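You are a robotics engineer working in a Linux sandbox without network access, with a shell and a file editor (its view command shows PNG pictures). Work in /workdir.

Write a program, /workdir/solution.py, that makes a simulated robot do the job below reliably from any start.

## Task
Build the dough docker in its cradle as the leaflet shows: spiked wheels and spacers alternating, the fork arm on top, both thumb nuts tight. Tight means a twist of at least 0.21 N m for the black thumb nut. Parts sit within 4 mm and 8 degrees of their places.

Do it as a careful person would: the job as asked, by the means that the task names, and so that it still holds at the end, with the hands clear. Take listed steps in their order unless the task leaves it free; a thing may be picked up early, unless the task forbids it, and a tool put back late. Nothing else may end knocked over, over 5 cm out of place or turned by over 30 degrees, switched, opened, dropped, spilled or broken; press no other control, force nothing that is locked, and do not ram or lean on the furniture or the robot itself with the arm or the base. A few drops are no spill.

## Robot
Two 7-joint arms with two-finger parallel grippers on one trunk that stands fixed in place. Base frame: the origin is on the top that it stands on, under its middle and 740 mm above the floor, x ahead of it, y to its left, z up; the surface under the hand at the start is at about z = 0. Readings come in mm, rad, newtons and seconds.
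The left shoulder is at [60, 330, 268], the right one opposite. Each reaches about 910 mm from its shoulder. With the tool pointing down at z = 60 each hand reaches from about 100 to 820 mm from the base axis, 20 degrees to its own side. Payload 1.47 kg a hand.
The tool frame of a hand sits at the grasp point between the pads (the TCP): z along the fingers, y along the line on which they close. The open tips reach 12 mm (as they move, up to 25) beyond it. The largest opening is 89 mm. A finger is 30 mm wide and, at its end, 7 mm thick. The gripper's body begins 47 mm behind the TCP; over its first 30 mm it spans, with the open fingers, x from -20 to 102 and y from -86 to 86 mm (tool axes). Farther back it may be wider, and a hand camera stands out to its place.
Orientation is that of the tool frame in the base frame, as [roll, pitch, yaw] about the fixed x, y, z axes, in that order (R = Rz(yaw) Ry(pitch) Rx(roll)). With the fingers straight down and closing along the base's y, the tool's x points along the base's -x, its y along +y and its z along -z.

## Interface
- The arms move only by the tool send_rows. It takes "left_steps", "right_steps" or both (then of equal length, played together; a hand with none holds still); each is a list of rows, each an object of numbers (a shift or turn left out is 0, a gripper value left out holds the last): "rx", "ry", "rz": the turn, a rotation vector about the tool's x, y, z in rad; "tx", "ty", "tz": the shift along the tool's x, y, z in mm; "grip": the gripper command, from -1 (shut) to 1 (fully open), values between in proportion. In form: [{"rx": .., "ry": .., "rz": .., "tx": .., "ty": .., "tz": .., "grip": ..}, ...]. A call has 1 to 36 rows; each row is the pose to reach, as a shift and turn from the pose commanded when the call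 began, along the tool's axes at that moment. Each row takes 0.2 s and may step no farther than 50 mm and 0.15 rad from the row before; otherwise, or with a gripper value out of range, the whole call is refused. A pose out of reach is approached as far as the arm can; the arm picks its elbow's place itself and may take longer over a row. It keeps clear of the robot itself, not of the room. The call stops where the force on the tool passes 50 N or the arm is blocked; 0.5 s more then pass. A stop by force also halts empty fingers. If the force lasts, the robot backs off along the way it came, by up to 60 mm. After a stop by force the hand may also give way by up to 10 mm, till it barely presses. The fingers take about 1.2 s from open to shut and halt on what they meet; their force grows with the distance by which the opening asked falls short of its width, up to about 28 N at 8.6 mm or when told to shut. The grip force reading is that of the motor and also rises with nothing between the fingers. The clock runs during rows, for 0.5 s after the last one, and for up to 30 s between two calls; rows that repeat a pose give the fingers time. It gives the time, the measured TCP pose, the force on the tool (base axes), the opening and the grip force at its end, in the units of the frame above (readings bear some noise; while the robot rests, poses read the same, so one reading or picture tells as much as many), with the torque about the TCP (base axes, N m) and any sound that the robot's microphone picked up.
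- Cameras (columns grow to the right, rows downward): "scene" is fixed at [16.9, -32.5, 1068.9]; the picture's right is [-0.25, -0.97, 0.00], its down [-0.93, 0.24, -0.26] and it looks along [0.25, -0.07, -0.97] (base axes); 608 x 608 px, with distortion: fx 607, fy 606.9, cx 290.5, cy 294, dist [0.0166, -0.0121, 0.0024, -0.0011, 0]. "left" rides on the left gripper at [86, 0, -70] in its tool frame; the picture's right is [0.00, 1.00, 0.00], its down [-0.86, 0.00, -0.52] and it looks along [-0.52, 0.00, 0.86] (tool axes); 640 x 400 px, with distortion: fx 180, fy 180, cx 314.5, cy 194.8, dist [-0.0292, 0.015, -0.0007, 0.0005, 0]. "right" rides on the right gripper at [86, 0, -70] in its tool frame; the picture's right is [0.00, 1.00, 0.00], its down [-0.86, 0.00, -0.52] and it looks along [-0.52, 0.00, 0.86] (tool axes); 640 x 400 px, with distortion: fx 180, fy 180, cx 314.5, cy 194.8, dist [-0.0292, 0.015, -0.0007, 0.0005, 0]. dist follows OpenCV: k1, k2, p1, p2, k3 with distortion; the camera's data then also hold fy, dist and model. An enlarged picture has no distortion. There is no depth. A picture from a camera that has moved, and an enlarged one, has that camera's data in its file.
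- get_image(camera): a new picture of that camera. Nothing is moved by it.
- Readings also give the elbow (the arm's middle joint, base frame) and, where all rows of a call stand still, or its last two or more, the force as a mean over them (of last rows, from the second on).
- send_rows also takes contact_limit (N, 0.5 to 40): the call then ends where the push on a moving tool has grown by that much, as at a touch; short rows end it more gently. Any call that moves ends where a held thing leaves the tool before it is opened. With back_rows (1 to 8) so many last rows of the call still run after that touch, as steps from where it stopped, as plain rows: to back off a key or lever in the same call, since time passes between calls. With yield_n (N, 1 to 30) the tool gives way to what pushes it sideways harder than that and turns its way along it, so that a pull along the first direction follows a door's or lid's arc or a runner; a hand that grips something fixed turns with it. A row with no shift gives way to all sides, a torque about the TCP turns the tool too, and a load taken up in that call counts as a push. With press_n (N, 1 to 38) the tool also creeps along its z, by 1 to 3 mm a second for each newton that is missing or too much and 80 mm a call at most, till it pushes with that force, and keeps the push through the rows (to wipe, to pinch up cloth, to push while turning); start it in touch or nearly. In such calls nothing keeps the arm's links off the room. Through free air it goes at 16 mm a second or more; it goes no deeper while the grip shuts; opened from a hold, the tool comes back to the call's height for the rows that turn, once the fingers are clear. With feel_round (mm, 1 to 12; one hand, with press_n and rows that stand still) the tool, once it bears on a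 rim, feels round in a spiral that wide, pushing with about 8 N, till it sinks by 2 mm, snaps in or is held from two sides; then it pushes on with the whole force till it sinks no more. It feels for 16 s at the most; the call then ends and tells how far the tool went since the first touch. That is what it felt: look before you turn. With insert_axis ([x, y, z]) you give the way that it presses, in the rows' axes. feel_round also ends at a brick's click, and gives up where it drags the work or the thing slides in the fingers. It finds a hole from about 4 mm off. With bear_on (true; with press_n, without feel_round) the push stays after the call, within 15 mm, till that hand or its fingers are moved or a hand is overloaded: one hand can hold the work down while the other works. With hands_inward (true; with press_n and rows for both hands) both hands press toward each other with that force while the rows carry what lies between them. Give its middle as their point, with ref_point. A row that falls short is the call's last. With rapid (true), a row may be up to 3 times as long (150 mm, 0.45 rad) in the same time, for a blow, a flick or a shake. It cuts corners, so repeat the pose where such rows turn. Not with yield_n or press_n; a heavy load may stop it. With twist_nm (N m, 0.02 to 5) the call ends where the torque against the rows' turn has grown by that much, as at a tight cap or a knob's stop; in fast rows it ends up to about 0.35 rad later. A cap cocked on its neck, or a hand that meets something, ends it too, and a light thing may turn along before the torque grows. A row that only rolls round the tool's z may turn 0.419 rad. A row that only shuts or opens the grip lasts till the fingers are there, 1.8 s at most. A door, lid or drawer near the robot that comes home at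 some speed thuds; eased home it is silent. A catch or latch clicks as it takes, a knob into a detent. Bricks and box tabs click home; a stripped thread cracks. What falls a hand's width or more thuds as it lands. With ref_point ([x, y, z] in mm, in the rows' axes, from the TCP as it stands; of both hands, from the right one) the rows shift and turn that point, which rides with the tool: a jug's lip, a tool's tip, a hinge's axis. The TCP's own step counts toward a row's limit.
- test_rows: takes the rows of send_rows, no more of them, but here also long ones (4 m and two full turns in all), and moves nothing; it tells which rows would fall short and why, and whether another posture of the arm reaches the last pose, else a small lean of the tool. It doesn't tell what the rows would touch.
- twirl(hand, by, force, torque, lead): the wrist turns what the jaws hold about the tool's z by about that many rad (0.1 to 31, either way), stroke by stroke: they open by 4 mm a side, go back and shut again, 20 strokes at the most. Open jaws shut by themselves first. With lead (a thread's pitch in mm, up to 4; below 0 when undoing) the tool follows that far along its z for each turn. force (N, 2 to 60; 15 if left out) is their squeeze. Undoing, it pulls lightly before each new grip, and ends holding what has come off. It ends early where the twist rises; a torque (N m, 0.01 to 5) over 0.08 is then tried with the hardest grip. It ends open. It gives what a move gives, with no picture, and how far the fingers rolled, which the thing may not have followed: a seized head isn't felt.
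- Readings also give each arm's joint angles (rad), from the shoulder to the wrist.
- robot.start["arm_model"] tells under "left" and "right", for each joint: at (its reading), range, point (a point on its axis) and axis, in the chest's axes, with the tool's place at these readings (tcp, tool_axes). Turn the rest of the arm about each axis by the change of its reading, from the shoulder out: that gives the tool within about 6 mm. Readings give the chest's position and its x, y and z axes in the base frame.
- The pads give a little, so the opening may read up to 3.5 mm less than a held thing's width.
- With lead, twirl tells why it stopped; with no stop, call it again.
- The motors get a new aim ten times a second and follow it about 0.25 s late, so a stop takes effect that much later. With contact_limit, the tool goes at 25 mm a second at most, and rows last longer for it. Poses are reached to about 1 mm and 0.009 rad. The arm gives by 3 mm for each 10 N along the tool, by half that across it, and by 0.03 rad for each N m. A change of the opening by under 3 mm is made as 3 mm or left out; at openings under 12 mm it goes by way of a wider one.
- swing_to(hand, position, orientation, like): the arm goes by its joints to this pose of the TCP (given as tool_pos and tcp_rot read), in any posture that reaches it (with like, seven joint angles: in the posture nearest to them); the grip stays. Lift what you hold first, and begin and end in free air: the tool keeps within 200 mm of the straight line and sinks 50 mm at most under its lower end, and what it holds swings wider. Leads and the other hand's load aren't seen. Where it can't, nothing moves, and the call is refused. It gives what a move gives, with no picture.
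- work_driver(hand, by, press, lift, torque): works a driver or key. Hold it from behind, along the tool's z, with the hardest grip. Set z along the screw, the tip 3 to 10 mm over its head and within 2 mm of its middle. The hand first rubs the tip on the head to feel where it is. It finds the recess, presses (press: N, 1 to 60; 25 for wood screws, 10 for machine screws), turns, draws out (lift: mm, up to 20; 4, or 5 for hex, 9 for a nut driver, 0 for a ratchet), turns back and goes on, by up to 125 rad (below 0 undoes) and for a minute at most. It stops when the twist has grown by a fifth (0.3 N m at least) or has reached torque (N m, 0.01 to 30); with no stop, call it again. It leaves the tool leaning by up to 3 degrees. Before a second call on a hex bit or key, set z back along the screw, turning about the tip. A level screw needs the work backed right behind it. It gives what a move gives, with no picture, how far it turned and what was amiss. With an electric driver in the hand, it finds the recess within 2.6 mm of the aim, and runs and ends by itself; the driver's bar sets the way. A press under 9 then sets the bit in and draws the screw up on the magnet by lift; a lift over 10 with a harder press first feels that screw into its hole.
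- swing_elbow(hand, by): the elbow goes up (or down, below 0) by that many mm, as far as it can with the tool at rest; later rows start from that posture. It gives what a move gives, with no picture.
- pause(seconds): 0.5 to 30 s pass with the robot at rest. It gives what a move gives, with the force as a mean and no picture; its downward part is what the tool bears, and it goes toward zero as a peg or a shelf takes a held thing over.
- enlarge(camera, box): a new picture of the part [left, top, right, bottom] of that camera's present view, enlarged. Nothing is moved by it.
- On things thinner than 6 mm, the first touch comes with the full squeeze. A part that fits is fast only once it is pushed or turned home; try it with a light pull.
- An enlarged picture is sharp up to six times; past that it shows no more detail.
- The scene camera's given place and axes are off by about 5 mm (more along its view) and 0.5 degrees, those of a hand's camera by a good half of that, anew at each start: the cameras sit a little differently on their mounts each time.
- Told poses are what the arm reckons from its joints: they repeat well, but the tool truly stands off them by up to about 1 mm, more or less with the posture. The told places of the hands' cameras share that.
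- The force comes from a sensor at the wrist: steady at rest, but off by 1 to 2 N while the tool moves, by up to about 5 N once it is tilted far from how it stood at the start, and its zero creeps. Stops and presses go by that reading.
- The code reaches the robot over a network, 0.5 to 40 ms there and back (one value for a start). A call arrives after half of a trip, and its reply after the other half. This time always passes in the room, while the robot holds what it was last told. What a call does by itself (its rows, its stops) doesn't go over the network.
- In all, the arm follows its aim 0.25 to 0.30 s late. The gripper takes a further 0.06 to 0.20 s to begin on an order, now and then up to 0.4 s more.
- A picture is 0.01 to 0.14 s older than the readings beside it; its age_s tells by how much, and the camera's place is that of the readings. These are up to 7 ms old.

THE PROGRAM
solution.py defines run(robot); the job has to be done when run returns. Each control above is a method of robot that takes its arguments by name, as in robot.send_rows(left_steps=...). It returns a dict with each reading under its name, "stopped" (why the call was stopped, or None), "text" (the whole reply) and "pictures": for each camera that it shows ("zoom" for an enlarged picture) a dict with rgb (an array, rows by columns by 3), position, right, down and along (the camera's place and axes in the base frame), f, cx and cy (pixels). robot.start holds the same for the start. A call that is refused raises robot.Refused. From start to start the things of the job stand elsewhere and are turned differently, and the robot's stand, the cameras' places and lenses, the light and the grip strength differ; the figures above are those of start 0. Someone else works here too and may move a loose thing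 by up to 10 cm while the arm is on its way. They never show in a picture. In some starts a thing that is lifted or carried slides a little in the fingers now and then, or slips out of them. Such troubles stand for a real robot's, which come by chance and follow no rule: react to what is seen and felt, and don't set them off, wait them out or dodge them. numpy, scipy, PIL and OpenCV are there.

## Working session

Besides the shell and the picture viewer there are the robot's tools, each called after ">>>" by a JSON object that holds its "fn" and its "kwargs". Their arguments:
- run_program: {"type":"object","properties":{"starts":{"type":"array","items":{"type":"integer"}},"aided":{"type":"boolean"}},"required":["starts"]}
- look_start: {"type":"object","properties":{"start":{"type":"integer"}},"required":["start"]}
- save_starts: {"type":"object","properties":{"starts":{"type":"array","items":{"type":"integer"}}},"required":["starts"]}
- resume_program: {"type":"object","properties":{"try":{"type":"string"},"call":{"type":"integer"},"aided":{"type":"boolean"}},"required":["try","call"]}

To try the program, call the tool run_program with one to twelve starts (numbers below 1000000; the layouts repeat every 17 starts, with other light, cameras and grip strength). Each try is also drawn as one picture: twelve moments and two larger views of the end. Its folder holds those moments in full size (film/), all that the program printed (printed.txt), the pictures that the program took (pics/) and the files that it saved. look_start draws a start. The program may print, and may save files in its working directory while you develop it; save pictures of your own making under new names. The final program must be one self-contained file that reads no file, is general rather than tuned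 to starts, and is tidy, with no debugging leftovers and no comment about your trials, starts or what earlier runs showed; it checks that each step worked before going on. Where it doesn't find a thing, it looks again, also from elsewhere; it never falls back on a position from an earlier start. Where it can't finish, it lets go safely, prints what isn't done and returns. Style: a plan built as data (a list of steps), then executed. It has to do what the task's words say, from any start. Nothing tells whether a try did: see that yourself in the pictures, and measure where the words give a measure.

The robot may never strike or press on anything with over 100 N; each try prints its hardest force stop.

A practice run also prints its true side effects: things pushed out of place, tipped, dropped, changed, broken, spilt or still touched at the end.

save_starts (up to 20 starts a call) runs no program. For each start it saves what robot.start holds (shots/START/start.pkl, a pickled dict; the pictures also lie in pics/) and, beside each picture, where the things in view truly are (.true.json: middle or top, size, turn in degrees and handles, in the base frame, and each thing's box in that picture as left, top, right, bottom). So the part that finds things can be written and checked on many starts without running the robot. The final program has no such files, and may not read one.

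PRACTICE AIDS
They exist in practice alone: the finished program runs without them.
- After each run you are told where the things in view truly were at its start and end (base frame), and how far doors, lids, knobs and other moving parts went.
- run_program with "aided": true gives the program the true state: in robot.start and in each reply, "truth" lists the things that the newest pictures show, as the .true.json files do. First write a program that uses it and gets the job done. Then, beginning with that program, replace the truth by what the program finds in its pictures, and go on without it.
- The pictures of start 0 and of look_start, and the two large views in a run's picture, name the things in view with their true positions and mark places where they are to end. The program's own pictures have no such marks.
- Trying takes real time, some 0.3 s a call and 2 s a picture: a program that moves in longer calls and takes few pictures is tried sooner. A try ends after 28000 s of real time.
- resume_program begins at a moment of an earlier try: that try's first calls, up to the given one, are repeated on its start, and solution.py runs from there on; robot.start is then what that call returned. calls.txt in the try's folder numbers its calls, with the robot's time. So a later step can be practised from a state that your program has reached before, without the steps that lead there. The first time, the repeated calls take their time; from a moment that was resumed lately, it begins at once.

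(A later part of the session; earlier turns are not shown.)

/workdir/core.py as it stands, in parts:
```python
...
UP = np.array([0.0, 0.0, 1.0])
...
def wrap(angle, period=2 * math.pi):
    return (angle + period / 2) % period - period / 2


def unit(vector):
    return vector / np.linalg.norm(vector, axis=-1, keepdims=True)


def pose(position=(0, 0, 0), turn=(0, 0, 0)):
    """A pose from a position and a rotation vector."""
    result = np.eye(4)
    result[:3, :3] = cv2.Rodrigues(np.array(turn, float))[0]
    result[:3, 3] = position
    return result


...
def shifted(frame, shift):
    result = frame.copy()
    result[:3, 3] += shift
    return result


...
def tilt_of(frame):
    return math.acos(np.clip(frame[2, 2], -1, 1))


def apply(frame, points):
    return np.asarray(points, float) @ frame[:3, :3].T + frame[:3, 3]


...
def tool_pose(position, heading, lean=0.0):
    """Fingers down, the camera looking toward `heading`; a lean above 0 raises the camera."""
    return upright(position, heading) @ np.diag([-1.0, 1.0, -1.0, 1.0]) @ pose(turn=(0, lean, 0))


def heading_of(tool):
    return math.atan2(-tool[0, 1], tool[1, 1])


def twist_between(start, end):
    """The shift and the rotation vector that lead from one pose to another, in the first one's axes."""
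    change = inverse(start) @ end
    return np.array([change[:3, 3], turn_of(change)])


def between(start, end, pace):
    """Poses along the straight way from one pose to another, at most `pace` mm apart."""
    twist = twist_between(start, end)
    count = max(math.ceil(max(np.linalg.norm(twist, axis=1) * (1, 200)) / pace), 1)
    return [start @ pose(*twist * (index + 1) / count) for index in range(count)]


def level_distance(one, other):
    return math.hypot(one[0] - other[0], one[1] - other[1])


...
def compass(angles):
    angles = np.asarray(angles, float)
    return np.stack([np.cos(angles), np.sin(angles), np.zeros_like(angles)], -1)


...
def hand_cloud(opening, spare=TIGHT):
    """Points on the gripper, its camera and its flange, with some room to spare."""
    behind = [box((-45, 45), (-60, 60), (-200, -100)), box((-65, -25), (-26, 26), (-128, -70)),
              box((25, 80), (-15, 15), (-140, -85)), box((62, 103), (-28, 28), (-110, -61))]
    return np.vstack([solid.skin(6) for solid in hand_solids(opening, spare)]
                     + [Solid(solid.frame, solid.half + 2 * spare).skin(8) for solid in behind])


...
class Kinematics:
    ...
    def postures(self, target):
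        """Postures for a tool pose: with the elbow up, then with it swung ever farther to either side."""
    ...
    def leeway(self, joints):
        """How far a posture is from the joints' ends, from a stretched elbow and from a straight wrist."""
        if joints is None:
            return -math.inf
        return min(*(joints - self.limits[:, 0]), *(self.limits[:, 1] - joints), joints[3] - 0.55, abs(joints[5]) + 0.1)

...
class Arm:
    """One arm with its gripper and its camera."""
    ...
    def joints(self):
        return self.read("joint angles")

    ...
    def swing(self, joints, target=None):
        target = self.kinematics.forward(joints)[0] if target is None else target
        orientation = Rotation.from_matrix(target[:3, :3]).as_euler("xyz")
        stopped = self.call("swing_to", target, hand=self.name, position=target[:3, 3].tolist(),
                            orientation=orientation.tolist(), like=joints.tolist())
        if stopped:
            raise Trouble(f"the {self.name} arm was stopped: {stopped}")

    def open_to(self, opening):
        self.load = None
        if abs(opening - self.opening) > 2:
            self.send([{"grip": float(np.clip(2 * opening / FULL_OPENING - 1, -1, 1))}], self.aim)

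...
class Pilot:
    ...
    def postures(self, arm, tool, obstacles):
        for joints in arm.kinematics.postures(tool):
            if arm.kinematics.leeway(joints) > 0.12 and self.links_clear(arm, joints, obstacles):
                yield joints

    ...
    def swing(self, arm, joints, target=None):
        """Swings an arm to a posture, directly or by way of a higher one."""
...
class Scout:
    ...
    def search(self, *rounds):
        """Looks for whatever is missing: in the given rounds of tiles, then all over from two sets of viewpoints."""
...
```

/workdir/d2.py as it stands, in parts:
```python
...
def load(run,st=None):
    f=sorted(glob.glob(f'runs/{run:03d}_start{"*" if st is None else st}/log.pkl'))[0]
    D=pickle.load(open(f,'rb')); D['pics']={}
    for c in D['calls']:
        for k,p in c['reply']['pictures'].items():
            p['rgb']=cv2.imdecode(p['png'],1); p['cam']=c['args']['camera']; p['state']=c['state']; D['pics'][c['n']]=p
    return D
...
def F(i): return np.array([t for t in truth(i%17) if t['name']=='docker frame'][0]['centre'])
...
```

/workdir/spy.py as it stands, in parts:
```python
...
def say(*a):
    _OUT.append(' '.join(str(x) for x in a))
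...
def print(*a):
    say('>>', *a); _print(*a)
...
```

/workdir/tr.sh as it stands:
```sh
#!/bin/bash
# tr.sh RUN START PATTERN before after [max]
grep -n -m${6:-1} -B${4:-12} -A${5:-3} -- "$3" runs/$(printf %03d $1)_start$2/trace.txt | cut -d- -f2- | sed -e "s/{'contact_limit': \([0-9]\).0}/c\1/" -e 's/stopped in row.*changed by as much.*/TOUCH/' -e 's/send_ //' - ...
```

```bash
cd /workdir && grep -h -n "would meet\|out of reach" runs/02[0-2]_*/trace.txt | sed -e 's/ F \[.*w / w /' -e "s/{'contact_limit': \([0-9]\).0}/c\1/" -e 's/right hand out of reach, approached as far as the arm can//' | cut -c1-200 | head -30; grep -l "would meet" runs/*/trace.txt
```

```text
592:#434 825s send_ r c7 [128.8, -417.8, 79.5] w 1: the arm would meet the robot's body; short by 10.0 mm and 0.0 rad)
609:#439 860s send_ r c7 [138.6, -406.3, 100.8] w 18: the arm would meet the robot's body; short by 12.0 mm and 0.0 rad)
611:#440 861s send_ r c7 [138.3, -406.0, 112.1] w 2: the arm would meet the robot's body; short by 5.0 mm and 0.0 rad)
481:#364 702s send_ r c7 [157.3, -285.3, 46.7] w 1: the arm would meet the robot's body; short by 5.0 mm and 0.0 rad) stops so far: 1
483:#365 702s send_ r c7 [157.4, -285.4, 46.6] w 1: the arm would meet the robot's body; short by 8.0 mm and 0.0 rad) stops so far: 1
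485:#366 703s send_ r c7 [157.4, -285.4, 46.6] w 1: the arm would meet the robot's body; short by 8.0 mm and 0.0 rad) stops so far: 1
487:#367 704s send_ r c7 [157.4, -285.4, 46.6] w 1: the arm would meet the robot's body; short by 8.0 mm and 0.0 rad) stops so far: 1
489:#368 705s send_ r c7 [157.4, -285.4, 46.6] w 1: the arm would meet the robot's body; short by 8.0 mm and 0.0 rad) stops so far: 1
491:#369 706s send_ r c7 [157.4, -285.4, 46.6] w 1: the arm would meet the robot's body; short by 8.0 mm and 0.0 rad) stops so far: 1
493:#370 706s send_ r c7 [157.4, -285.4, 46.6] w 1: the arm would meet the robot's body; short by 8.0 mm and 0.0 rad) stops so far: 1
496:#371 707s send_ r c7 [157.4, -285.4, 46.6] w 1: the arm would meet the robot's body; short by 8.0 mm and 0.0 rad) stops so far: 1
749:#561 1169s send_ r c7 [212.1, 197.7, 248.0] w 1: the arm would meet the other arm; short by 5.0 mm and 0.0 rad)
755:#564 1172s send_ r c7 [214.3, 199.0, 238.3] w 2: the arm would meet the other arm; short by 5.0 mm and 0.0 rad)
runs/011_start2/trace.txt
runs/022_start17/trace.txt
runs/022_start26/trace.txt
runs/022_start29/trace.txt
```

```bash
cd /workdir && W=230 ./tr.sh 22 26 "Trouble with the spacer 4" 16 4 | cut -c1-260; echo; W=230 ./tr.sh 22 23 "Trouble with the thumb" 14 52 | cut -c1-200
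```

```text
#352 666s r c7 [222.7, -10.5, 162.2] F [-0.8, -0.2, 0.0] w 66.8 0.0
#353 668s r  [222.0, -10.4, 247.4] F [-0.8, -0.8, -0.2] w 66.8 0.1
#354 enlarge right 
CHECK spiked wheel 4 on the axle 0.66 [ 0.59 -0.19 -0.44] [-0.07  0.    0.17]
PICK right spacer [ 156.41 -285.13   18.5 ] heading -150 tilt 30 [12.5   0.   22.88]
#355 685s swing r  [156.8, -285.5, 257.4] F [-0.7, -0.8, -0.9] w 66.8 0.0
#356 686s r  [157.0, -285.1, 257.7] F [-0.5, -0.8, -0.5] w 36.8 0.1
#357 enlarge right 
follow spacer 0.96 [ 156.55 -285.27   18.57] by [ 0.14 -0.14  0.07] [-0.    0.11 -0.  ]
#358 694s r c7 [157.4, -284.6, 89.9] F [-0.8, -0.2, -0.2] w 36.8 0.0
#359 enlarge right 
follow spacer 0.94 [ 156.34 -285.29   18.09] by [-0.21 -0.02 -0.48] [-0.25  0.37  0.  ]
#360 695s r c7 [157.0, -284.8, 68.7] F [-0.5, -0.4, 0.1] w 36.8 0.0
#361 698s r c5 [157.2, -284.8, 44.0] F [-0.8, -0.3, 0.0] w 36.8 0.1
#362 699s r  [157.1, -284.9, 43.9] F [-0.8, -0.4, 0.0] w 24.5 27.7
#363 701s r c7 [157.6, -285.2, 44.2] F [-0.7, -0.9, 0.2] w 24.5 28.2 the right forearm leant on something, up to 39 N stops so far: 1 stopped in row 1 (right hand): the arm was blocked (forearm on something outside); the commanded
>> Trouble with the spacer 4 on the axle: the right hand met something on its way.
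#364 702s r c7 [157.3, -285.3, 46.7] F [-0.6, -0.6, -0.4] w 24.5 27.6 right hand out of reach, approached as far as the arm can: row 1 (row 1: the arm would meet the robot's body; short by 5.0 mm and 0.0 rad) stops so far: 1
>> Trouble with the spacer 4 on the axle: the right hand fell short of its aim.
#365 702s r c7 [157.4, -285.4, 46.6] F [-0.6, -0.6, -0.3] w 24.5 27.5 right hand out of reach, approached as far as the arm can: row 1 (row 1: the arm would meet the robot's body; short by 8.0 mm and 0.0 rad) stops so far: 1
>> Trouble with the spacer 4 on the axle: the right hand fell short of its aim.

PICK right thumb nut [172.6  100.06  23.  ] heading -105 tilt 0 [ 0.    0.   20.66]
#554 1209s swing r  [172.7, 100.8, 253.0] F [1.5, 0.7, 0.1] w 45.2 0.0
#555 1211s r  [172.8, 100.8, 253.0] F [1.6, 0.4, 0.1] w 42.4 0.1
#556 enlarge right 
follow thumb nut 0.84 [172.96 100.03  22.91] by [ 0.36 -0.04 -0.09] [-0.15 -0.1   0.  ]
#557 1218s r c7 [173.4, 100.6, 89.0] F [1.4, 0.6, 0.3] w 42.4 0.2
#558 enlarge right 
follow thumb nut 0.83 [173.06  99.97  22.56] by [ 0.1  -0.05 -0.35] [ 0.23 -0.24  0.  ]
#559 1219s r c7 [173.2, 100.3, 67.6] F [1.0, 0.3, 0.0] w 42.4 0.1
#560 1222s r c5 [173.2, 100.5, 43.2] F [1.3, 0.5, 0.1] w 42.4 0.0
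#561 1223s r  [173.2, 100.3, 43.2] F [1.4, 0.4, 0.3] w 29.6 26.7
#562 1225s r c7 [173.0, 100.5, 68.2] F [1.2, 0.7, -0.1] w 29.6 27.3
#563 1227s r  [173.7, 100.3, 252.6] F [1.2, 0.5, 0.0] w 29.6 26.8
#564 1228s swing r  [223.0, 65.1, 259.3] F [-0.1, 1.2, 0.0] w 0.0 20.4 heard: thud stopped (right hand): the held thing left the tool; the commanded pose is now the measured one
>> Trouble with the thumb nut tight on the post: the thumb nut slipped out of the fingers.
#565 1230s swing r  [227.4, -44.6, 290.1] F [1.1, 0.7, 0.1] w 0.0 19.6
#566 enlarge right 
hints thumb nut True [(np.float64(0.43), [184.0, 119.0, 21.0]), (np.float64(0.43), [183.0, 119.0, 21.0])]
#567 1234s swing r  [138.1, 119.5, 255.4] F [0.9, 0.4, 0.0] w 0.0 19.8
#568 enlarge right 
#569 1236s swing r  [184.3, 35.4, 255.5] F [1.4, 0.7, 0.4] w 0.0 19.8
#570 enlarge right 
EXAMINE thumb nut 0.82 [183.12 118.31  22.68] yaw -0.0 tilt 1.0
PICK right thumb nut [183.12 118.31  23.  ] heading -105 tilt 0 [ 0.    0.   20.66]
#571 1242s swing r  [183.2, 118.9, 253.4] F [1.1, 0.8, 0.4] w 0.0 20.1
#572 1243s r  [183.2, 118.8, 253.4] F [1.3, 0.7, 0.3] w 42.4 0.0
#573 enlarge right 
follow thumb nut 0.84 [183.93 118.63  22.87] by [ 0.81  0.32 -0.13] [-0.14 -0.03 -0.  ]
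#574 1250s r c7 [184.4, 119.1, 88.6] F [1.2, 0.6, 0.2] w 42.4 0.0
#575 enlarge right 
follow thumb nut 0.82 [184.07 118.58  22.62] by [ 0.14 -0.05 -0.25] [ 0.29 -0.19  0.  ]
#576 1252s r c7 [184.2, 119.1, 68.8] F [1.2, 0.5, 0.6] w 42.4 0.0
#577 1254s r c5 [184.4, 119.2, 43.2] F [1.4, 0.7, -0.1] w 42.4 0.0
#578 1255s r  [184.3, 119.0, 43.1] F [1.4, 0.6, 0.2] w 30.0 27.0
#579 1257s r c7 [184.1, 118.8, 68.8] F [1.2, 0.7, -0.1] w 30.0 27.2
#580 1259s r  [184.4, 118.7, 252.3] F [1.3, 0.9, -0.2] w 30.0 26.6
#581 1261s swing r  [314.5, -368.8, 252.9] F [1.5, 0.7, 0.3] w 30.0 27.0
#582 enlarge right 
follow frame 0.86 [ 356.51 -267.05   23.11] by [-0.55  1.41 -0.  ] [-0.01 -0.05  0.36]
#583 1263s r  [352.8, -293.7, 253.2] F [1.3, 0.5, -0.1] w 29.2 26.6
#584 1265s r c7 [351.4, -292.1, 222.1] F [1.5, 0.7, 0.1] w 29.2 26.7
#585 enlarge right 
follow frame 0.56 [ 356.48 -266.97   22.76] by [-0.03  0.08 -0.35] [-0.    0.03  0.03]
held 0.83 [ 0.18  0.65 20.73] by [0.79 0.9  0.26] [ 0.1   1.15 -0.02]
#586 1266s r c7 [351.1, -291.6, 215.4] F [1.5, 0.9, 0.1] w 29.2 26.6
#587 1268s r c4 [351.8, -291.1, 206.2] F [1.4, 0.7, 1.2] w 29.2 27.0 TOUCH
height 10.13 of 0.0 5.4 (0, 0) at [0.59 0.82]
#588 1269s r c7 [350.9, -291.3, 209.7] F [1.2, 0.9, 0.0] w 29.2 27.0
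#589 1271s r c4 [351.3, -291.4, 201.4] F [1.1, 0.7, 0.3] w 29.2 26.6 TOUCH
height 5.33 of 0.0 5.4 (0, 0) at [-0.05  0.77]
#590 1272s r  [351.3, -291.4, 201.4] F [1.1, 0.8, 0.3] w 42.4 0.0
#591 1273s r c7 [351.0, -291.7, 205.3] F [1.2, 0.7, 0.3] w 42.4 0.2
#592 1274s r c5 [351.0, -291.8, 200.9] F [1.1, 0.7, 0.4] w 42.4 0.1
#593 1330s twirl r {'by': 15, 'force': 15, 'torque': 0.3, 'lead': 1.0} [350.9, -290.9, 200.1] F [1.3, 0.7, -0.1] w 44.4 0.1 fingers rolled: 14.992 strokes: 6
#594 1331s r c7 [351.7, -291.4, 202.2] F [1.0, 0.8, -0.3] w 44.4 0.0
#595 1332s r c5 [351.8, -291.4, 198.5] F [1.2, 0.9, 0.3] w 44.4 0.1
#596 1396s twirl r {'by': 15, 'force': 15, 'torque': 0.3, 'lead': 1.0} [350.8, -290.8, 195.9] F [1.5, 1.1, -0.1] w 44.4 0.0 fingers rolled: 14.992 strokes: 7
#597 1396s r c7 [351.9, -291.5, 201.0] F [1.1, 0.9, -0.2] w 44.4 0.0
#598 1397s r c5 [351.6, -291.3, 197.2] F [1.3, 0.9, 0.0] w 44.4 0.2
#599 1438s twirl r {'by': 15, 'force': 15, 'torque': 0.3, 'lead': 1.0} [351.3, -290.4, 196.2] F [1.3, 0.6, 0.2] w 44.4 0.1 fingers rolled: 8.046 strokes: 5 stopped: the twist at the wrist rose to the 
#600 1441s r c7 [351.4, -290.2, 221.0] F [1.5, 0.6, 0.3] w 44.4 0.1
#601 1442s r  [351.4, -290.1, 251.2] F [1.4, 0.7, 0.3] w 44.4 0.0
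#602 enlarge right 
CHECK thumb nut tight on the post 0.89 [-0.83  1.09 -1.83] [-0.07  0.09  9.74]
>> Trouble in withdrawing: the right arm has no clear way there.
>> The dough docker is built.
TIME 1663 {'get_image': 3, 'swing_to': 149, 'enlarge': 110, 'send_rows': 363, 'twirl': 736} cpu 156 MB 411 Sat Dec 26 02:45:30 2026
```

```bash
cd /workdir && cat > t17.py <<'EOF'
from dims import *
D=load(22,26)
for c in D['calls']:
    if 353<=c['n']<=365:
        s=c['state']; print(c['n'],c['call'],np.array(s['right_joint angles']),s['right_elbow'],s['right_tool_pos'], c['args'].get('like') and np.array(c['args']['like']))
print([c['reply']['text'] for c in D['calls'] if c['n']==363][0])
print(F(26))
EOF
python3 t17.py; grep BOARD runs/022_start26/trace.txt; ls runs/022_start26 runs/022_start26/film
```

```text
353 send_rows [ 1.09 -0.38  0.01  2.36  0.01  1.18  0.27] [31.8, -383.0, 560.0] [222.0, -10.4, 247.4] None
354 enlarge [ 1.09 -0.38  0.01  2.36  0.01  1.18  0.27] [31.8, -383.0, 560.0] [222.0, -10.4, 247.4] None
355 swing_to [ 0.99 -0.94 -0.37  2.62 -0.14  1.93  0.31] [-37.1, -514.1, 481.0] [156.8, -285.5, 257.4] [ 1.05 -0.95 -0.41  2.61 -0.16  1.94  0.35]
356 send_rows [ 0.99 -0.93 -0.37  2.62 -0.14  1.93  0.31] [-35.9, -513.1, 481.9] [157.0, -285.1, 257.7] None
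357 enlarge [ 0.99 -0.93 -0.37  2.62 -0.14  1.93  0.31] [-35.9, -513.1, 481.9] [157.0, -285.1, 257.7] None
358 send_rows [ 0.96 -0.7  -0.56  2.99 -0.32  1.33  0.25] [-6.1, -474.0, 520.0] [157.4, -284.6, 89.9] None
359 enlarge [ 0.96 -0.7  -0.56  2.99 -0.32  1.33  0.25] [-6.1, -474.0, 520.0] [157.4, -284.6, 89.9] None
360 send_rows [ 0.97 -0.6  -0.6   3.01 -0.33  1.22  0.23] [11.1, -455.0, 533.9] [157.0, -284.8, 68.7] None
361 send_rows [ 1.01 -0.48 -0.66  3.03 -0.34  1.08  0.22] [34.9, -430.9, 547.1] [157.2, -284.8, 44.0] None
362 send_rows [ 1.01 -0.48 -0.66  3.03 -0.34  1.08  0.22] [34.9, -430.9, 547.1] [157.1, -284.9, 43.9] None
363 send_rows [ 1.52 -1.1  -1.39  2.96 -0.92  1.51  0.73] [100.1, -589.1, 409.2] [157.6, -285.2, 44.2] None
364 send_rows [ 1.52 -1.11 -1.37  2.96 -0.9   1.52  0.72] [98.1, -590.1, 407.9] [157.3, -285.3, 46.7] None
365 send_rows [ 1.52 -1.11 -1.37  2.96 -0.9   1.52  0.72] [97.9, -590.0, 409.1] [157.4, -285.4, 46.6] None
t: 701.0
left_tool_pos: [224.2, 468.4, 389.0]
left_tcp_rot: [-3.138, -0.003, 0.702]
left_wrist_force: [-0.1, -0.8, 0.5]
left_moment: [0.14, -0.02, 0.0]
left_grip_width: 88.9
left_grasp_force: 0.1
left_joint angles: [-0.723, -0.852, 0.012, 2.25, 0.007, 1.74, -0.01]
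left_elbow: [-79.1, 206.0, 500.0]
right_tool_pos: [157.6, -285.2, 44.2]
right_tcp_rot: [-3.126, 0.527, 0.51]
right_wrist_force: [-0.7, -0.9, 0.2]
right_moment: [0.14, -0.12, -0.02]
right_grip_width: 24.5
right_grasp_force: 28.2
right_joint angles: [1.525, -1.101, -1.388, 2.96, -0.915, 1.513, 0.728]
right_elbow: [100.1, -589.1, 409.2]
right joints allow a turn about the tool's z of: [0.0, 0.0]
the right forearm leant on something, up to 39 N
chest position: [0.1, 0.1, 268.0]
chest axes: [[1.0, 0.0001, 0.0], [-0.0001, 1.0, 0.0], [0.0, 0.0, 1.0]]
stops so far: 1
stopped in row 1 (right hand): the arm was blocked (forearm on something outside); the commanded pose is now the measured one
[ 420. -365.   95.]
BOARD [304.29 -70.28  14.  ] -0.0069206866739920355
runs/022_start26:
calls.txt
film
film.png
log.pkl
pics
printed.txt
solution.py
trace.txt

runs/022_start26/film:
00_0s.png
01_24s.png
02_71s.png
03_97s.png
04_125s.png
05_167s.png
06_233s.png
07_293s.png
08_374s.png
09_464s.png
10_576s.png
11_707s.png
```

```bash
cd /workdir && cat > t17.py <<'EOF'
from dims import *
D=load(22,29)
for c in D['calls']:
    if c['n'] in (557,558,561,562,564,565,566,568,571):
        s=c['state']; print(c['n'],c['call'],np.array(s['right_joint angles']),s['right_elbow'],s['right_tool_pos'], np.array(s['left_joint angles']),s['left_elbow'],s['left_tool_pos'],s['left_tcp_rot'])
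print(F(29)); print(D['start']['arm_model']['right']['range'])
print(np.array(D['start']['arm_model']['right']['point']))
EOF
python3 t17.py; grep -h -A3 "test_rows" runs/*/trace.txt | head -20; grep -h -A3 "would meet" runs/011_start2/trace.txt | cut -c1-300 | head
```

```text
557 enlarge [ 0.47 -0.49 -0.02  2.43 -0.01  1.2  -2.63] [-20.8, -373.0, 550.9] [359.1, -186.9, 252.4] [-0.7  -0.85 -0.    2.25  0.    1.74 -0.  ] [-82.0, 211.0, 501.1] [225.0, 468.3, 388.6] [3.136, 0.0, 0.698]
558 swing_to [ 1.23  0.26  0.06  1.65 -0.01  1.24 -0.01] [98.0, -210.9, 538.1] [211.7, 197.9, 252.6] [-0.7  -0.85 -0.    2.25  0.    1.74 -0.  ] [-82.0, 211.0, 501.1] [225.0, 468.3, 388.6] [3.136, 0.0, 0.698]
561 send_rows [ 1.23  0.26  0.07  1.66 -0.01  1.23 -0.01] [98.0, -210.9, 538.1] [212.1, 197.7, 248.0] [-0.7  -0.85 -0.    2.25  0.    1.74 -0.  ] [-82.0, 211.0, 501.1] [225.0, 468.3, 388.6] [3.136, 0.0, 0.698]
562 swing_to [ 1.27  0.26  0.02  1.65 -0.01  1.24  0.51] [96.2, -209.9, 538.0] [214.4, 198.6, 253.3] [-0.7  -0.85 -0.    2.25  0.    1.74 -0.  ] [-82.0, 211.0, 501.1] [225.1, 468.3, 388.6] [3.136, 0.0, 0.698]
564 send_rows [ 1.26  0.26  0.03  1.68 -0.01  1.2   0.51] [96.9, -208.0, 536.9] [214.3, 199.0, 238.3] [-0.7  -0.85 -0.    2.25  0.    1.74 -0.  ] [-82.0, 211.0, 501.1] [225.0, 468.3, 388.6] [3.136, 0.0, 0.698]
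565 send_rows [ 1.26  0.26  0.03  1.65 -0.01  1.23  0.51] [95.9, -209.9, 538.1] [214.4, 198.5, 251.3] [-0.7  -0.85 -0.    2.25  0.    1.74 -0.  ] [-82.0, 211.0, 501.1] [225.0, 468.3, 388.6] [3.136, 0.0, 0.698]
566 swing_to [ 1.22  0.26  0.07  1.65 -0.02  1.24 -0.53] [99.0, -210.8, 537.8] [214.4, 197.9, 253.0] [-0.7  -0.85 -0.    2.25  0.    1.74 -0.  ] [-82.0, 211.0, 501.1] [225.0, 468.3, 388.6] [3.136, 0.0, 0.698]
568 send_rows [ 1.24  0.44  0.05  1.88 -0.03  0.82 -0.52] [113.0, -166.9, 512.2] [214.5, 198.4, 88.5] [-0.7  -0.85 -0.    2.25  0.    1.74 -0.  ] [-82.0, 211.0, 501.1] [225.0, 468.3, 388.6] [3.136, 0.0, 0.698]
571 send_rows [ 1.24  0.52  0.05  1.9  -0.04  0.72 -0.51] [119.1, -148.0, 496.0] [214.2, 198.5, 42.6] [-0.7  -0.85 -0.    2.25  0.    1.74 -0.  ] [-82.0, 211.0, 501.1] [225.0, 468.3, 388.6] [3.136, 0.0, 0.698]
[ 420. -465.   95.]
[[-3.05433, 3.05433], [-2.02458, 2.05949], [-3.05433, 3.05433], [-0.05236, 3.15905], [-3.05433, 3.05433], [-1.65806, 3.10669], [-3.05433, 3.05433]]
[[  60.  -330.     0. ]
 [  60.  -330.     0. ]
 [  -9.9 -409.5  273.2]
 [  30.3 -381.2  291.7]
 [ 311.5 -170.9  293.7]
 [ 311.5 -170.9  293.7]
 [ 371.6 -124.2  196.8]]
#53 84s send_ l  [60.3, 442.0, 30.8] F [0.2, 0.4, 0.3] M [-0.04, 0.04, 0.0] w 39.6 0.0 left hand out of reach, approached as far as the arm can: row 6 (row 6: the arm would meet the robot's body; short by 8.0 mm and 0.0 rad)
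   got [-0.83 -1.42 -1.38  3.16 -1.2   1.6   0.75] err [0.3 7.  5.8] elbow [-173.   153.2  321. ]
#54 get_image scene 
#55 86s send_ l  [60.7, 550.1, 124.7] F [0.2, 0.6, -0.4] M [-0.09, 0.03, 0.0] w 39.6 0.1
```

View /workdir/runs/022_start26/film/11_707s.png

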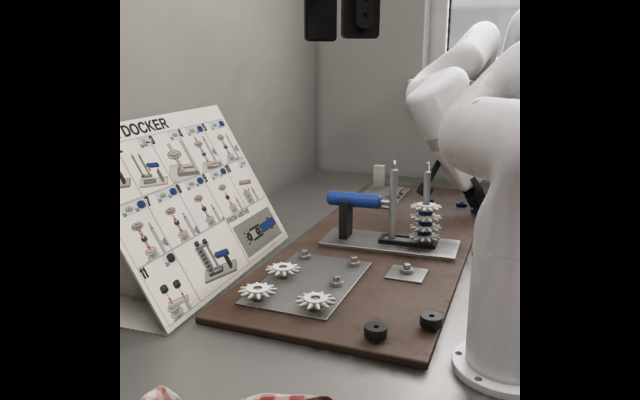

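```bash
cd /workdir && cat > t17.py <<'EOF'
from dims import *
def tool(s,h): return pose(s[h+'_tool_pos'],Rotation.from_euler('xyz',s[h+'_tcp_rot']).as_rotvec())
for st in (17,26,23,24,27,29,33,18):
    D=load(22,st); print('==',st)
    for c in D['calls']:
        if c['call'] in('enlarge','get_image'): continue
        s=c['state']; h=c['args'].get('hand') or ('left' if 'left_steps' in c['args'] else 'right')
        T=tool(s,h); base=np.array([60,330 if h=='left' else -330,0.])
        P=apply(T,hand_cloud(round(min(s[h+'_grip_width'],88)),0.0)); P=P[P[:,2]<330]
        if not len(P): continue
        r=np.hypot(*(P-base)[:,:2].T); i=r.argmin()
        if r[i]<92 or 'would meet' in c['reply']['text']:
            print(c['n'],h[0],T[:3,3],'r %.0f'%level_distance(T[:3,3],base),'tilt %.0f'%(180-np.degrees(tilt_of(T))),'hd %.0f'%np.degrees(wrap(heading_of(T)-math.atan2(*(base-T[:3,3])[1::-1]))),'w %.0f'%s[h+'_grip_width'],'min r %.0f z %.0f'%(r[i],P[i,2]),np.array(s[h+'_joint angles']),'MEET' if 'would meet' in c['reply']['text'] else '')
EOF
python3 t17.py
```

```text
== 17
97 r [ 115.1 -479.9  255. ] r 160 tilt 0 hd -20 w 89 min r 90 z 325 [-0.99 -1.24 -0.13  2.77 -0.13  1.6   0.54] 
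99 r [ 157.1 -452.9  255. ] r 157 tilt 0 hd 112 w 89 min r 76 z 291 [-0.83 -1.23 -0.04  2.77 -0.04  1.6  -1.89] 
114 l [144.4 205.4 255.3] r 150 tilt 0 hd 116 w 89 min r 75 z 291 [ 0.92 -1.26  0.04  2.78  0.03  1.62  1.98] 
160 r [ 198.6 -278.8  250.2] r 148 tilt 0 hd -28 w 55 min r 79 z 320 [ 1.08 -1.41 -0.36  2.77 -0.36  1.76  1.09] 
181 r [ 199.1 -278.2  252.7] r 148 tilt 0 hd -28 w 24 min r 79 z 330 [ 1.09 -1.41 -0.36  2.77 -0.37  1.76  1.1 ] 
243 r [ 199.4 -278.4  252.8] r 149 tilt 0 hd -29 w 25 min r 80 z 323 [ 1.14 -1.42 -0.38  2.76 -0.39  1.78  1.14] 
270 r [ 199.5 -277.5  250.3] r 149 tilt 0 hd -29 w 55 min r 79 z 327 [ 1.08 -1.41 -0.36  2.78 -0.37  1.75  1.09] 
295 r [ 200.1 -278.2  253. ] r 149 tilt 0 hd -28 w 24 min r 80 z 323 [ 1.1  -1.41 -0.37  2.76 -0.37  1.76  1.1 ] 
322 r [ 200.5 -278.3  249.8] r 150 tilt 0 hd -28 w 55 min r 81 z 320 [ 1.09 -1.41 -0.38  2.77 -0.38  1.75  1.09] 
343 r [ 200.  -277.7  253. ] r 149 tilt 0 hd -28 w 25 min r 81 z 323 [ 1.08 -1.4  -0.36  2.76 -0.36  1.76  1.09] 
370 r [ 200.3 -277.6  249.6] r 150 tilt 0 hd -28 w 55 min r 81 z 320 [ 1.08 -1.41 -0.37  2.77 -0.37  1.75  1.09] 
391 r [ 200.4 -277.9  253.4] r 150 tilt 0 hd -28 w 24 min r 80 z 323 [ 1.08 -1.4  -0.36  2.77 -0.36  1.75  1.09] 
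418 r [ 200.3 -278.1  250.1] r 150 tilt 0 hd -28 w 55 min r 80 z 327 [ 1.08 -1.41 -0.37  2.77 -0.37  1.75  1.09] 
432 r [ 128.7 -417.7   79.3] r 111 tilt 26 hd 31 w 37 min r 80 z 71 [-1.74 -0.85  0.74  3.04  0.57  1.38 -1.29] 
434 r [ 128.8 -417.8   79.5] r 112 tilt 26 hd 32 w 37 min r 80 z 71 [-1.74 -0.85  0.74  3.04  0.57  1.38 -1.29] MEET
435 r [ 128.8 -417.9  104.7] r 112 tilt 26 hd 32 w 37 min r 80 z 96 [-1.74 -0.94  0.68  3.    0.52  1.5  -1.29] 
437 r [ 138.9 -407.1  261.5] r 110 tilt 42 hd -145 w 37 min r 73 z 258 [-0.56 -0.66  0.02  2.55 -0.1   1.96  2.67] 
439 r [ 138.6 -406.3  100.8] r 110 tilt 42 hd -145 w 37 min r 72 z 97 [-0.58 -0.38  0.03  2.86 -0.1   1.38  2.72] MEET
440 r [ 138.3 -406.   112.1] r 109 tilt 42 hd -145 w 37 min r 72 z 109 [-0.58 -0.41  0.03  2.85 -0.09  1.42  2.72] MEET
441 r [ 138.4 -406.2  137.2] r 109 tilt 42 hd -145 w 37 min r 72 z 134 [-0.58 -0.49  0.03  2.82 -0.09  1.53  2.71] 
442 r [ 138.3 -405.6  262.3] r 109 tilt 41 hd -145 w 37 min r 72 z 259 [-0.57 -0.67  0.03  2.56 -0.09  1.97  2.67] 
471 r [ 200.2 -277.6  253.1] r 150 tilt 0 hd -29 w 25 min r 81 z 323 [ 1.08 -1.4  -0.36  2.76 -0.36  1.75  1.09] 
== 26
5 r [ 176.3 -453.   289.8] r 169 tilt 0 hd -103 w 89 min r 84 z 325 [-0.8  -1.14 -0.01  2.65 -0.01  1.63  1.81] 
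66 l [177.4 222.7 254.9] r 159 tilt 0 hd 73 w 89 min r 75 z 325 [ 0.7  -1.23  0.03  2.77  0.02  1.59  1.23] 
79 r [ 197.4 -378.3  255.5] r 146 tilt 0 hd -130 w 89 min r 83 z 324 [-0.37 -1.29  0.02  2.79  0.02  1.64  2.25] 
89 r [ 236.5 -317.4  255. ] r 177 tilt 0 hd -154 w 89 min r 75 z 323 [ 0.02 -1.14  0.04  2.75  0.03  1.53  2.65] 
91 r [ 195.9 -255.8  255.1] r 155 tilt 0 hd 61 w 89 min r 81 z 290 [ 0.5  -1.25  0.01  2.78  0.    1.61 -1.07] 
93 r [ 104.6 -189.9  255.2] r 147 tilt 0 hd -42 w 89 min r 85 z 325 [ 1.01 -1.3   0.14  2.78  0.13  1.65  0.53] 
112 l [214.7 291.4 254.5] r 159 tilt 0 hd 104 w 89 min r 74 z 290 [ 0.25 -1.22  0.    2.77 -0.    1.59  1.82] 
144 l [183.8 413.5 290.1] r 149 tilt 0 hd 56 w 89 min r 83 z 326 [-0.59 -1.22  0.    2.67  0.    1.69  0.97] 
355 r [ 156.8 -285.5  257.4] r 107 tilt 30 hd 5 w 67 min r 87 z 248 [ 0.99 -0.94 -0.37  2.62 -0.14  1.93  0.31] 
356 r [ 157.  -285.1  257.7] r 107 tilt 30 hd 5 w 37 min r 82 z 244 [ 0.99 -0.93 -0.37  2.62 -0.14  1.93  0.31] 
358 r [ 157.4 -284.6   89.9] r 107 tilt 30 hd 5 w 37 min r 83 z 76 [ 0.96 -0.7  -0.56  2.99 -0.32  1.33  0.25] 
360 r [ 157.  -284.8   68.7] r 107 tilt 30 hd 5 w 37 min r 82 z 55 [ 0.97 -0.6  -0.6   3.01 -0.33  1.22  0.23] 
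361 r [ 157.2 -284.8   44. ] r 107 tilt 30 hd 5 w 37 min r 82 z 31 [ 1.01 -0.48 -0.66  3.03 -0.34  1.08  0.22] 
362 r [ 157.1 -284.9   43.9] r 107 tilt 30 hd 5 w 24 min r 81 z 30 [ 1.01 -0.48 -0.66  3.03 -0.34  1.08  0.22] 
363 r [ 157.6 -285.2   44.2] r 107 tilt 30 hd 4 w 24 min r 82 z 30 [ 1.52 -1.1  -1.39  2.96 -0.92  1.51  0.73] 
364 r [ 157.3 -285.3   46.7] r 107 tilt 30 hd 4 w 24 min r 81 z 33 [ 1.52 -1.11 -1.37  2.96 -0.9   1.52  0.72] MEET
365 r [ 157.4 -285.4   46.6] r 107 tilt 30 hd 4 w 24 min r 81 z 33 [ 1.52 -1.11 -1.37  2.96 -0.9   1.52  0.72] MEET
366 r [ 157.4 -285.4   46.6] r 107 tilt 30 hd 4 w 24 min r 81 z 33 [ 1.52 -1.11 -1.37  2.96 -0.9   1.52  0.72] MEET
367 r [ 157.4 -285.4   46.6] r 107 tilt 30 hd 4 w 24 min r 81 z 33 [ 1.52 -1.11 -1.37  2.96 -0.9   1.52  0.72] MEET
368 r [ 157.4 -285.4   46.6] r 107 tilt 30 hd 4 w 24 min r 81 z 33 [ 1.52 -1.11 -1.37  2.96 -0.9   1.52  0.72] MEET
369 r [ 157.4 -285.4   46.6] r 107 tilt 30 hd 4 w 24 min r 81 z 33 [ 1.52 -1.11 -1.37  2.96 -0.9   1.52  0.72] MEET
370 r [ 157.4 -285.4   46.6] r 107 tilt 30 hd 4 w 24 min r 81 z 33 [ 1.52 -1.11 -1.37  2.96 -0.9   1.52  0.72] MEET
371 r [ 157.4 -285.4   46.6] r 107 tilt 30 hd 4 w 24 min r 81 z 33 [ 1.52 -1.11 -1.37  2.96 -0.9   1.52  0.72] MEET
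== 23
87 r [ 214.5 -385.   255.3] r 164 tilt 0 hd -100 w 89 min r 78 z 326 [-0.36 -1.2   0.01  2.77  0.01  1.58  1.73] 
121 r [ 115.8 -497.5  290. ] r 177 tilt 0 hd 102 w 89 min r 91 z 326 [-0.97 -1.13 -0.15  2.63 -0.14  1.63 -1.57] 
== 24
== 27
== 29
86 r [ 109.7 -480.9  255.3] r 159 tilt 0 hd -108 w 89 min r 76 z 326 [-1.05 -1.24 -0.12  2.77 -0.11  1.6   2.05] 
92 r [ 173.3 -425.8  254.4] r 148 tilt 0 hd 130 w 89 min r 85 z 329 [-0.67 -1.28 -0.02  2.79 -0.02  1.63 -2.24] 
111 l [135.9 186.7 254.8] r 162 tilt 0 hd 122 w 89 min r 91 z 326 [ 1.07 -1.21  0.01  2.77  0.01  1.58  2.11] 
128 r [ 184.4 -407.5  290.1] r 147 tilt 0 hd 122 w 89 min r 78 z 326 [-0.52 -1.23 -0.02  2.67 -0.02  1.7  -2.1 ] 
134 r [ 118.7 -169.4  289.8] r 171 tilt 0 hd -70 w 89 min r 89 z 325 [ 1.16 -1.13  0.03  2.65  0.03  1.63  1.17] 
561 r [212.1 197.7 248. ] r 549 tilt 0 hd 1 w 42 min r 484 z 318 [ 1.23  0.26  0.07  1.66 -0.01  1.23 -0.01] MEET
564 r [214.3 199.  238.3] r 551 tilt 0 hd -29 w 42 min r 482 z 330 [ 1.26  0.26  0.03  1.68 -0.01  1.2   0.51] MEET
== 33
109 r [ 157.4 -201.   255.1] r 162 tilt 0 hd -143 w 89 min r 74 z 330 [ 0.85 -1.22  0.04  2.77  0.04  1.58  2.44] 
== 18
103 r [ 202.2 -292.8  254.5] r 147 tilt 0 hd -134 w 89 min r 77 z 330 [ 0.24 -1.28  0.01  2.79  0.01  1.64  2.33] 
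107 r [ 178.8 -248.4  255.1] r 144 tilt 0 hd 55 w 89 min r 79 z 326 [ 0.6  -1.3   0.    2.79 -0.    1.65 -0.96] 
```

```bash
cd /workdir && cat build.py p20.py | head -60; cat > e6.py <<'EOF'
def run(robot):
    readings = dict(robot.start)
    R, L = [Arm(robot, readings, name) for name in ("right", "left")]
    def test(arm, stops, **extra):
        rows = [dict(zip(("tx", "ty", "tz", "rx", "ry", "rz"), twist_between(arm.aim, s).ravel().tolist()), **extra) for s in stops]
        r = robot.test_rows(**{arm.name + '_steps': rows})
        say('   KEYS', {k: v for k, v in r.items() if k not in ('text', 'pictures')}); say('   TEXT', r['text'])
    L.swing(L.parking)
    top = tool_pose((156.8, -285.5, 257.4), math.radians(-150), -math.radians(30))
    R.swing(np.array([1.05, -0.95, -0.41, 2.61, -0.16, 1.94, 0.35]), top)
    R.open_to(37)
    low = shifted(top, (0, 0, -213.4))
    test(R, [low])
    test(R, [low], grip=-1.0)
    test(R, [low, shifted(low, (-20, -10, 0))])
    test(R, between(top, low, 25) + between(low, shifted(low, (-20, -10, 0)), 2))
    test(R, [low, shifted(low, (-60, -30, 0))])
    test(R, [shifted(top, (100, 50, 0)), shifted(low, (100, 50, 0)), low])
    test(R, [top @ pose(turn=(0, 0, 3.0))])
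EOF
python3 build.py e6.py
```

```text
import sys,glob,re
src=''.join(open(f).read() for f in sorted(glob.glob('src/*.py')))
open('core.py','w').write(src+'\ndef say(*a):\n    if VERBOSE: print(*a)\nVERBOSE=True\n')
args=sys.argv[1:]
if args==['final']:
    src=''.join(l for l in src.splitlines(True) if not re.match(r'\s*say\(',l))
else:
    src+=''.join('\n'+open(a).read() for a in args)+open('spy.py').read()
open('solution.py','w').write(src.rstrip()+'\n')
def run(robot):
    readings = dict(robot.start)
    R,L=arms=[Arm(robot, readings, name) for name in ("right", "left")]
    bench = Bench(robot.start, arms); pilot = Pilot(bench)
    bench.board = board_pose([View(p) for p in robot.start['pictures'].values()]); pilot.choose_parking()
    pilot.park(L)
    def go(arm,T):
        j=max(arm.kinematics.postures(T),key=lambda j:min(arm.kinematics.leeway(j),.3)); say(j); arm.swing(j,T)
    C=np.array([330,-120,380.])
    go(R,tool_pose(C,math.pi)); R.open_to(25)
    T=np.eye(4); T[:3,:3]=np.array([[0,0,1],[-1,0,0],[0,-1,0]]).T; T[:3,3]=C+(0,190,-86+40)
    go(L,T)
    for h in (math.pi,math.pi/2,-math.pi/2,2.4):
        go(R,tool_pose(C,h))
        L.look(C+grid([-130,130],[0],[-40,210])); L.look(C+grid([-40,40],[0],[-35,30]))
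    go(R,tool_pose(C,math.pi))
    L.line(shifted(L.aim,(0,0,-55))); L.look(C+grid([-40,40],[0],[-35,30]))
    R.open_to(80); go(R,tool_pose(C,2.3)); L.look(C+grid([-70,70],[0],[-35,30]))
```

>>> {"fn": "run_program", "kwargs": {"starts": [26]}}

```text
start 26: the program ran to its end; ended at 9 s after 10 calls; force stops 0; side effects: none; picture: runs/023_start26/film.png
truly, at the start (base frame, mm): docker cradle middle [286.0, -9.0, 56.0], turned 2.0 degrees; docker frame middle [420.0, -365.0, 95.0], turned -90.0 degrees; spiked wheel middle [405.0, 120.0, 31.0], turned -90.0 degrees; spacer middle [423.0, -138.0, 19.0], turned 60.0 degrees; spiked wheel middle [405.0, 208.0, 31.0], turned -90.0 degrees; spacer middle [275.0, -348.0, 19.0], turned 163.0 degrees; spiked wheel middle [405.0, 296.0, 31.0], turned -90.0 degrees; spacer middle [293.0, -402.0, 19.0], turned -4.0 degrees; spiked wheel middle [315.0, 120.0, 31.0], turned -90.0 degrees; spacer middle [156.0, -285.0, 19.0], turned 139.0 degrees; spiked wheel middle [315.0, 208.0, 31.0], turned -90.0 degrees; spacer middle [195.0, -336.0, 19.0], turned -113.0 degrees; spiked wheel middle [315.0, 296.0, 31.0], turned -90.0 degrees; spacer middle [257.0, -473.0, 19.0], turned 4.0 degrees; spiked wheel middle [225.0, 120.0, 31.0], turned -90.0 degrees; fork arm middle [361.0, -360.0, 29.0], turned -90.0 degrees
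truly, at the end (base frame, mm): docker cradle middle [286.0, -9.0, 56.0], turned 2.0 degrees; docker frame middle [420.0, -365.0, 95.0], turned -90.0 degrees; spiked wheel middle [405.0, 120.0, 31.0], turned -90.0 degrees; spacer middle [423.0, -138.0, 19.0], turned 60.0 degrees; spiked wheel middle [405.0, 208.0, 31.0], turned -90.0 degrees; spacer middle [275.0, -348.0, 19.0], turned 163.0 degrees; spiked wheel middle [405.0, 296.0, 31.0], turned -90.0 degrees; spacer middle [293.0, -402.0, 19.0], turned -4.0 degrees; spiked wheel middle [315.0, 120.0, 31.0], turned -90.0 degrees; spacer middle [156.0, -285.0, 19.0], turned 139.0 degrees; spiked wheel middle [315.0, 208.0, 31.0], turned -90.0 degrees; spacer middle [195.0, -336.0, 19.0], turned -113.0 degrees; spiked wheel middle [315.0, 296.0, 31.0], turned -90.0 degrees; spacer middle [257.0, -473.0, 19.0], turned 4.0 degrees; spiked wheel middle [225.0, 120.0, 31.0], turned -90.0 degrees; fork arm middle [361.0, -360.0, 29.0], turned -90.0 degrees
```

```bash
cd /workdir && cut -c1-600 runs/023_start26/trace.txt | grep -v "^#.*test_rows"
```

```text
#1 4s swing l  [224.6, 468.7, 389.3] F [0.0, -0.2, 0.5] M [0.03, 0.01, -0.01] w 88.9 0.1
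#2 7s swing r  [156.7, -285.7, 257.2] F [0.0, -0.1, -0.4] M [0.0, 0.02, 0.0] w 88.9 0.1
#3 9s send_ r  [156.8, -285.6, 257.2] F [-0.2, 0.0, -0.4] M [-0.02, 0.0, 0.02] w 37.1 0.0
   KEYS {'stopped': None, 'every row is in reach': ''}
   TEXT every row is in reach
   KEYS {'stopped': None, 'every row is in reach': ''}
   TEXT every row is in reach
   KEYS {'stopped': None, 'right hand would fall short': "row 2 (row 2: the arm would meet the robot's body; short by 20.0 mm and 0.0 rad; no clear posture reaches the last pose from here)"}
   TEXT right hand would fall short: row 2 (row 2: the arm would meet the robot's body; short by 20.0 mm and 0.0 rad; no clear posture reaches the last pose from here)
   KEYS {'stopped': None, 'right hand would fall short': "row 13, 14, 15, 16, 17, 18, 19, 20, 21 (row 13: the arm would meet the robot's body; short by 5.0 mm and 0.0 rad; no clear posture reaches the last pose from here)"}
   TEXT right hand would fall short: row 13, 14, 15, 16, 17, 18, 19, 20, 21 (row 13: the arm would meet the robot's body; short by 5.0 mm and 0.0 rad; no clear posture reaches the last pose from here)
   KEYS {'stopped': None, 'right hand would fall short': "row 2 (row 2: the arm would meet the robot's body; short by 64.0 mm and 0.0 rad; no clear posture reaches the last pose from here)"}
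   TEXT right hand would fall short: row 2 (row 2: the arm would meet the robot's body; short by 64.0 mm and 0.0 rad; no clear posture reaches the last pose from here)
   KEYS {'stopped': None, 'every row is in reach': ''}
   TEXT every row is in reach
   KEYS {'stopped': None, 'every row is in reach': ''}
   TEXT every row is in reach
TIME 6 {'swing_to': 2, 'send_rows': 1, 'test_rows': 3} cpu 0 MB 91 Sat Dec 26 03:18:56 2026
```

```bash
cd /workdir && cat > e6.py <<'EOF'
import re, pickle
def run(robot):
    readings = dict(robot.start)
    R, L = [Arm(robot, readings, name) for name in ("right", "left")]
    out = []
    def probe(arm, pre, end, tag):
        stops = [pre, end]
        rows = [dict(zip(("tx", "ty", "tz", "rx", "ry", "rz"), twist_between(arm.aim, s).ravel().tolist())) for s in stops]
        t = robot.test_rows(**{arm.name + '_steps': rows})['text']
        m = re.search(r'\(row (\d): (.*?); short by ([\d.]+) mm and ([\d.]+) rad', t)
        if m and m[1] == '2':
            T = shifted(end, unit(pre[:3, 3] - end[:3, 3]) * float(m[3]))
            out.append(dict(tag=tag, tool=T, why=m[2], left=L.joints, right=R.joints, w=arm.opening, rad=float(m[4])))
        else: say('??', tag, t)
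    base = np.array([60, 330, 0.]); d = compass(math.radians(-50)); hd = math.radians(130)
    L.swing(L.parking)
    T0 = tool_pose((380, -50, 330), hd, -1.2)
    R.swing(max(R.kinematics.postures(T0), key=lambda j: min(R.kinematics.leeway(j), .3)), T0)
    R.open_to(0)
    for rel in (90, 135, 180, -135, -90, -45, 0, 45):   # probe direction relative to the left arm's plane
        b = wrap(math.radians(-50 - rel))
        j = L.parking.copy(); j[0] = -b * -np.sign(L.kinematics.axes[0, 2]) if 1 else 0
        j[0] = b * np.sign(L.kinematics.axes[0, 2])
        if abs(j[0]) > 3: continue
        if rel == 0: j[1] = -0.95
        for k in np.linspace(L.joints, j, 2 + int(abs(j[0] - L.joints[0]) / .8))[1:]: L.swing(k)
        for z in ((10, 30, 50, 70, 90, 110, 130, 150) if rel in (90, 180) else ()) + (170, 200, 230, 265, 300, 330, 370, 420):
            probe(R, tool_pose(base + 400 * d + z * UP, hd, -math.pi / 2), tool_pose(base + z * UP, hd, -math.pi / 2), ('tip', rel, z))
    L.swing(L.parking * (0, 1, 1, 1, 1, 1, 1)); L.swing(L.parking)
    T0 = tool_pose((380, -50, 330), -2.4)
    R.swing(max(R.kinematics.postures(T0), key=lambda j: min(R.kinematics.leeway(j), .3)), T0)
    for w in (88, 37):
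        R.open_to(w)
        for h in (-120, -90, -60, -30, 0, 30, 60, 90, 120, 150):
            for z in (255, 200, 130, 30):
                hh = hd + math.pi + math.radians(h)
                probe(R, tool_pose(base + 330 * d + z * UP, hh), tool_pose(base + 30 * d + z * UP, hh), ('hand', w, h, z))
    pickle.dump(out, open('probe.pkl', 'wb'))
EOF
python3 build.py e6.py
```

```text
(no output)
```

>>> {"fn": "run_program", "kwargs": {"starts": [26]}}

```text
start 26: the program ran to its end; ended at 47 s after 175 calls; force stops 0; side effects: none; picture: runs/024_start26/film.png
truly, at the start (base frame, mm): docker cradle middle [286.0, -9.0, 56.0], turned 2.0 degrees; docker frame middle [420.0, -365.0, 95.0], turned -90.0 degrees; spiked wheel middle [405.0, 120.0, 31.0], turned -90.0 degrees; spacer middle [423.0, -138.0, 19.0], turned 60.0 degrees; spiked wheel middle [405.0, 208.0, 31.0], turned -90.0 degrees; spacer middle [275.0, -348.0, 19.0], turned 163.0 degrees; spiked wheel middle [405.0, 296.0, 31.0], turned -90.0 degrees; spacer middle [293.0, -402.0, 19.0], turned -4.0 degrees; spiked wheel middle [315.0, 120.0, 31.0], turned -90.0 degrees; spacer middle [156.0, -285.0, 19.0], turned 139.0 degrees; spiked wheel middle [315.0, 208.0, 31.0], turned -90.0 degrees; spacer middle [195.0, -336.0, 19.0], turned -113.0 degrees; spiked wheel middle [315.0, 296.0, 31.0], turned -90.0 degrees; spacer middle [257.0, -473.0, 19.0], turned 4.0 degrees; spiked wheel middle [225.0, 120.0, 31.0], turned -90.0 degrees; fork arm middle [361.0, -360.0, 29.0], turned -90.0 degrees
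truly, at the end (base frame, mm): docker cradle middle [286.0, -9.0, 56.0], turned 2.0 degrees; docker frame middle [420.0, -365.0, 95.0], turned -90.0 degrees; spiked wheel middle [405.0, 120.0, 31.0], turned -90.0 degrees; spacer middle [423.0, -138.0, 19.0], turned 60.0 degrees; spiked wheel middle [405.0, 208.0, 31.0], turned -90.0 degrees; spacer middle [275.0, -348.0, 19.0], turned 163.0 degrees; spiked wheel middle [405.0, 296.0, 31.0], turned -90.0 degrees; spacer middle [293.0, -402.0, 19.0], turned -4.0 degrees; spiked wheel middle [315.0, 120.0, 31.0], turned -90.0 degrees; spacer middle [156.0, -285.0, 19.0], turned 139.0 degrees; spiked wheel middle [315.0, 208.0, 31.0], turned -90.0 degrees; spacer middle [195.0, -336.0, 19.0], turned -113.0 degrees; spiked wheel middle [315.0, 296.0, 31.0], turned -90.0 degrees; spacer middle [257.0, -473.0, 19.0], turned 4.0 degrees; spiked wheel middle [225.0, 120.0, 31.0], turned -90.0 degrees; fork arm middle [361.0, -360.0, 29.0], turned -90.0 degrees
```

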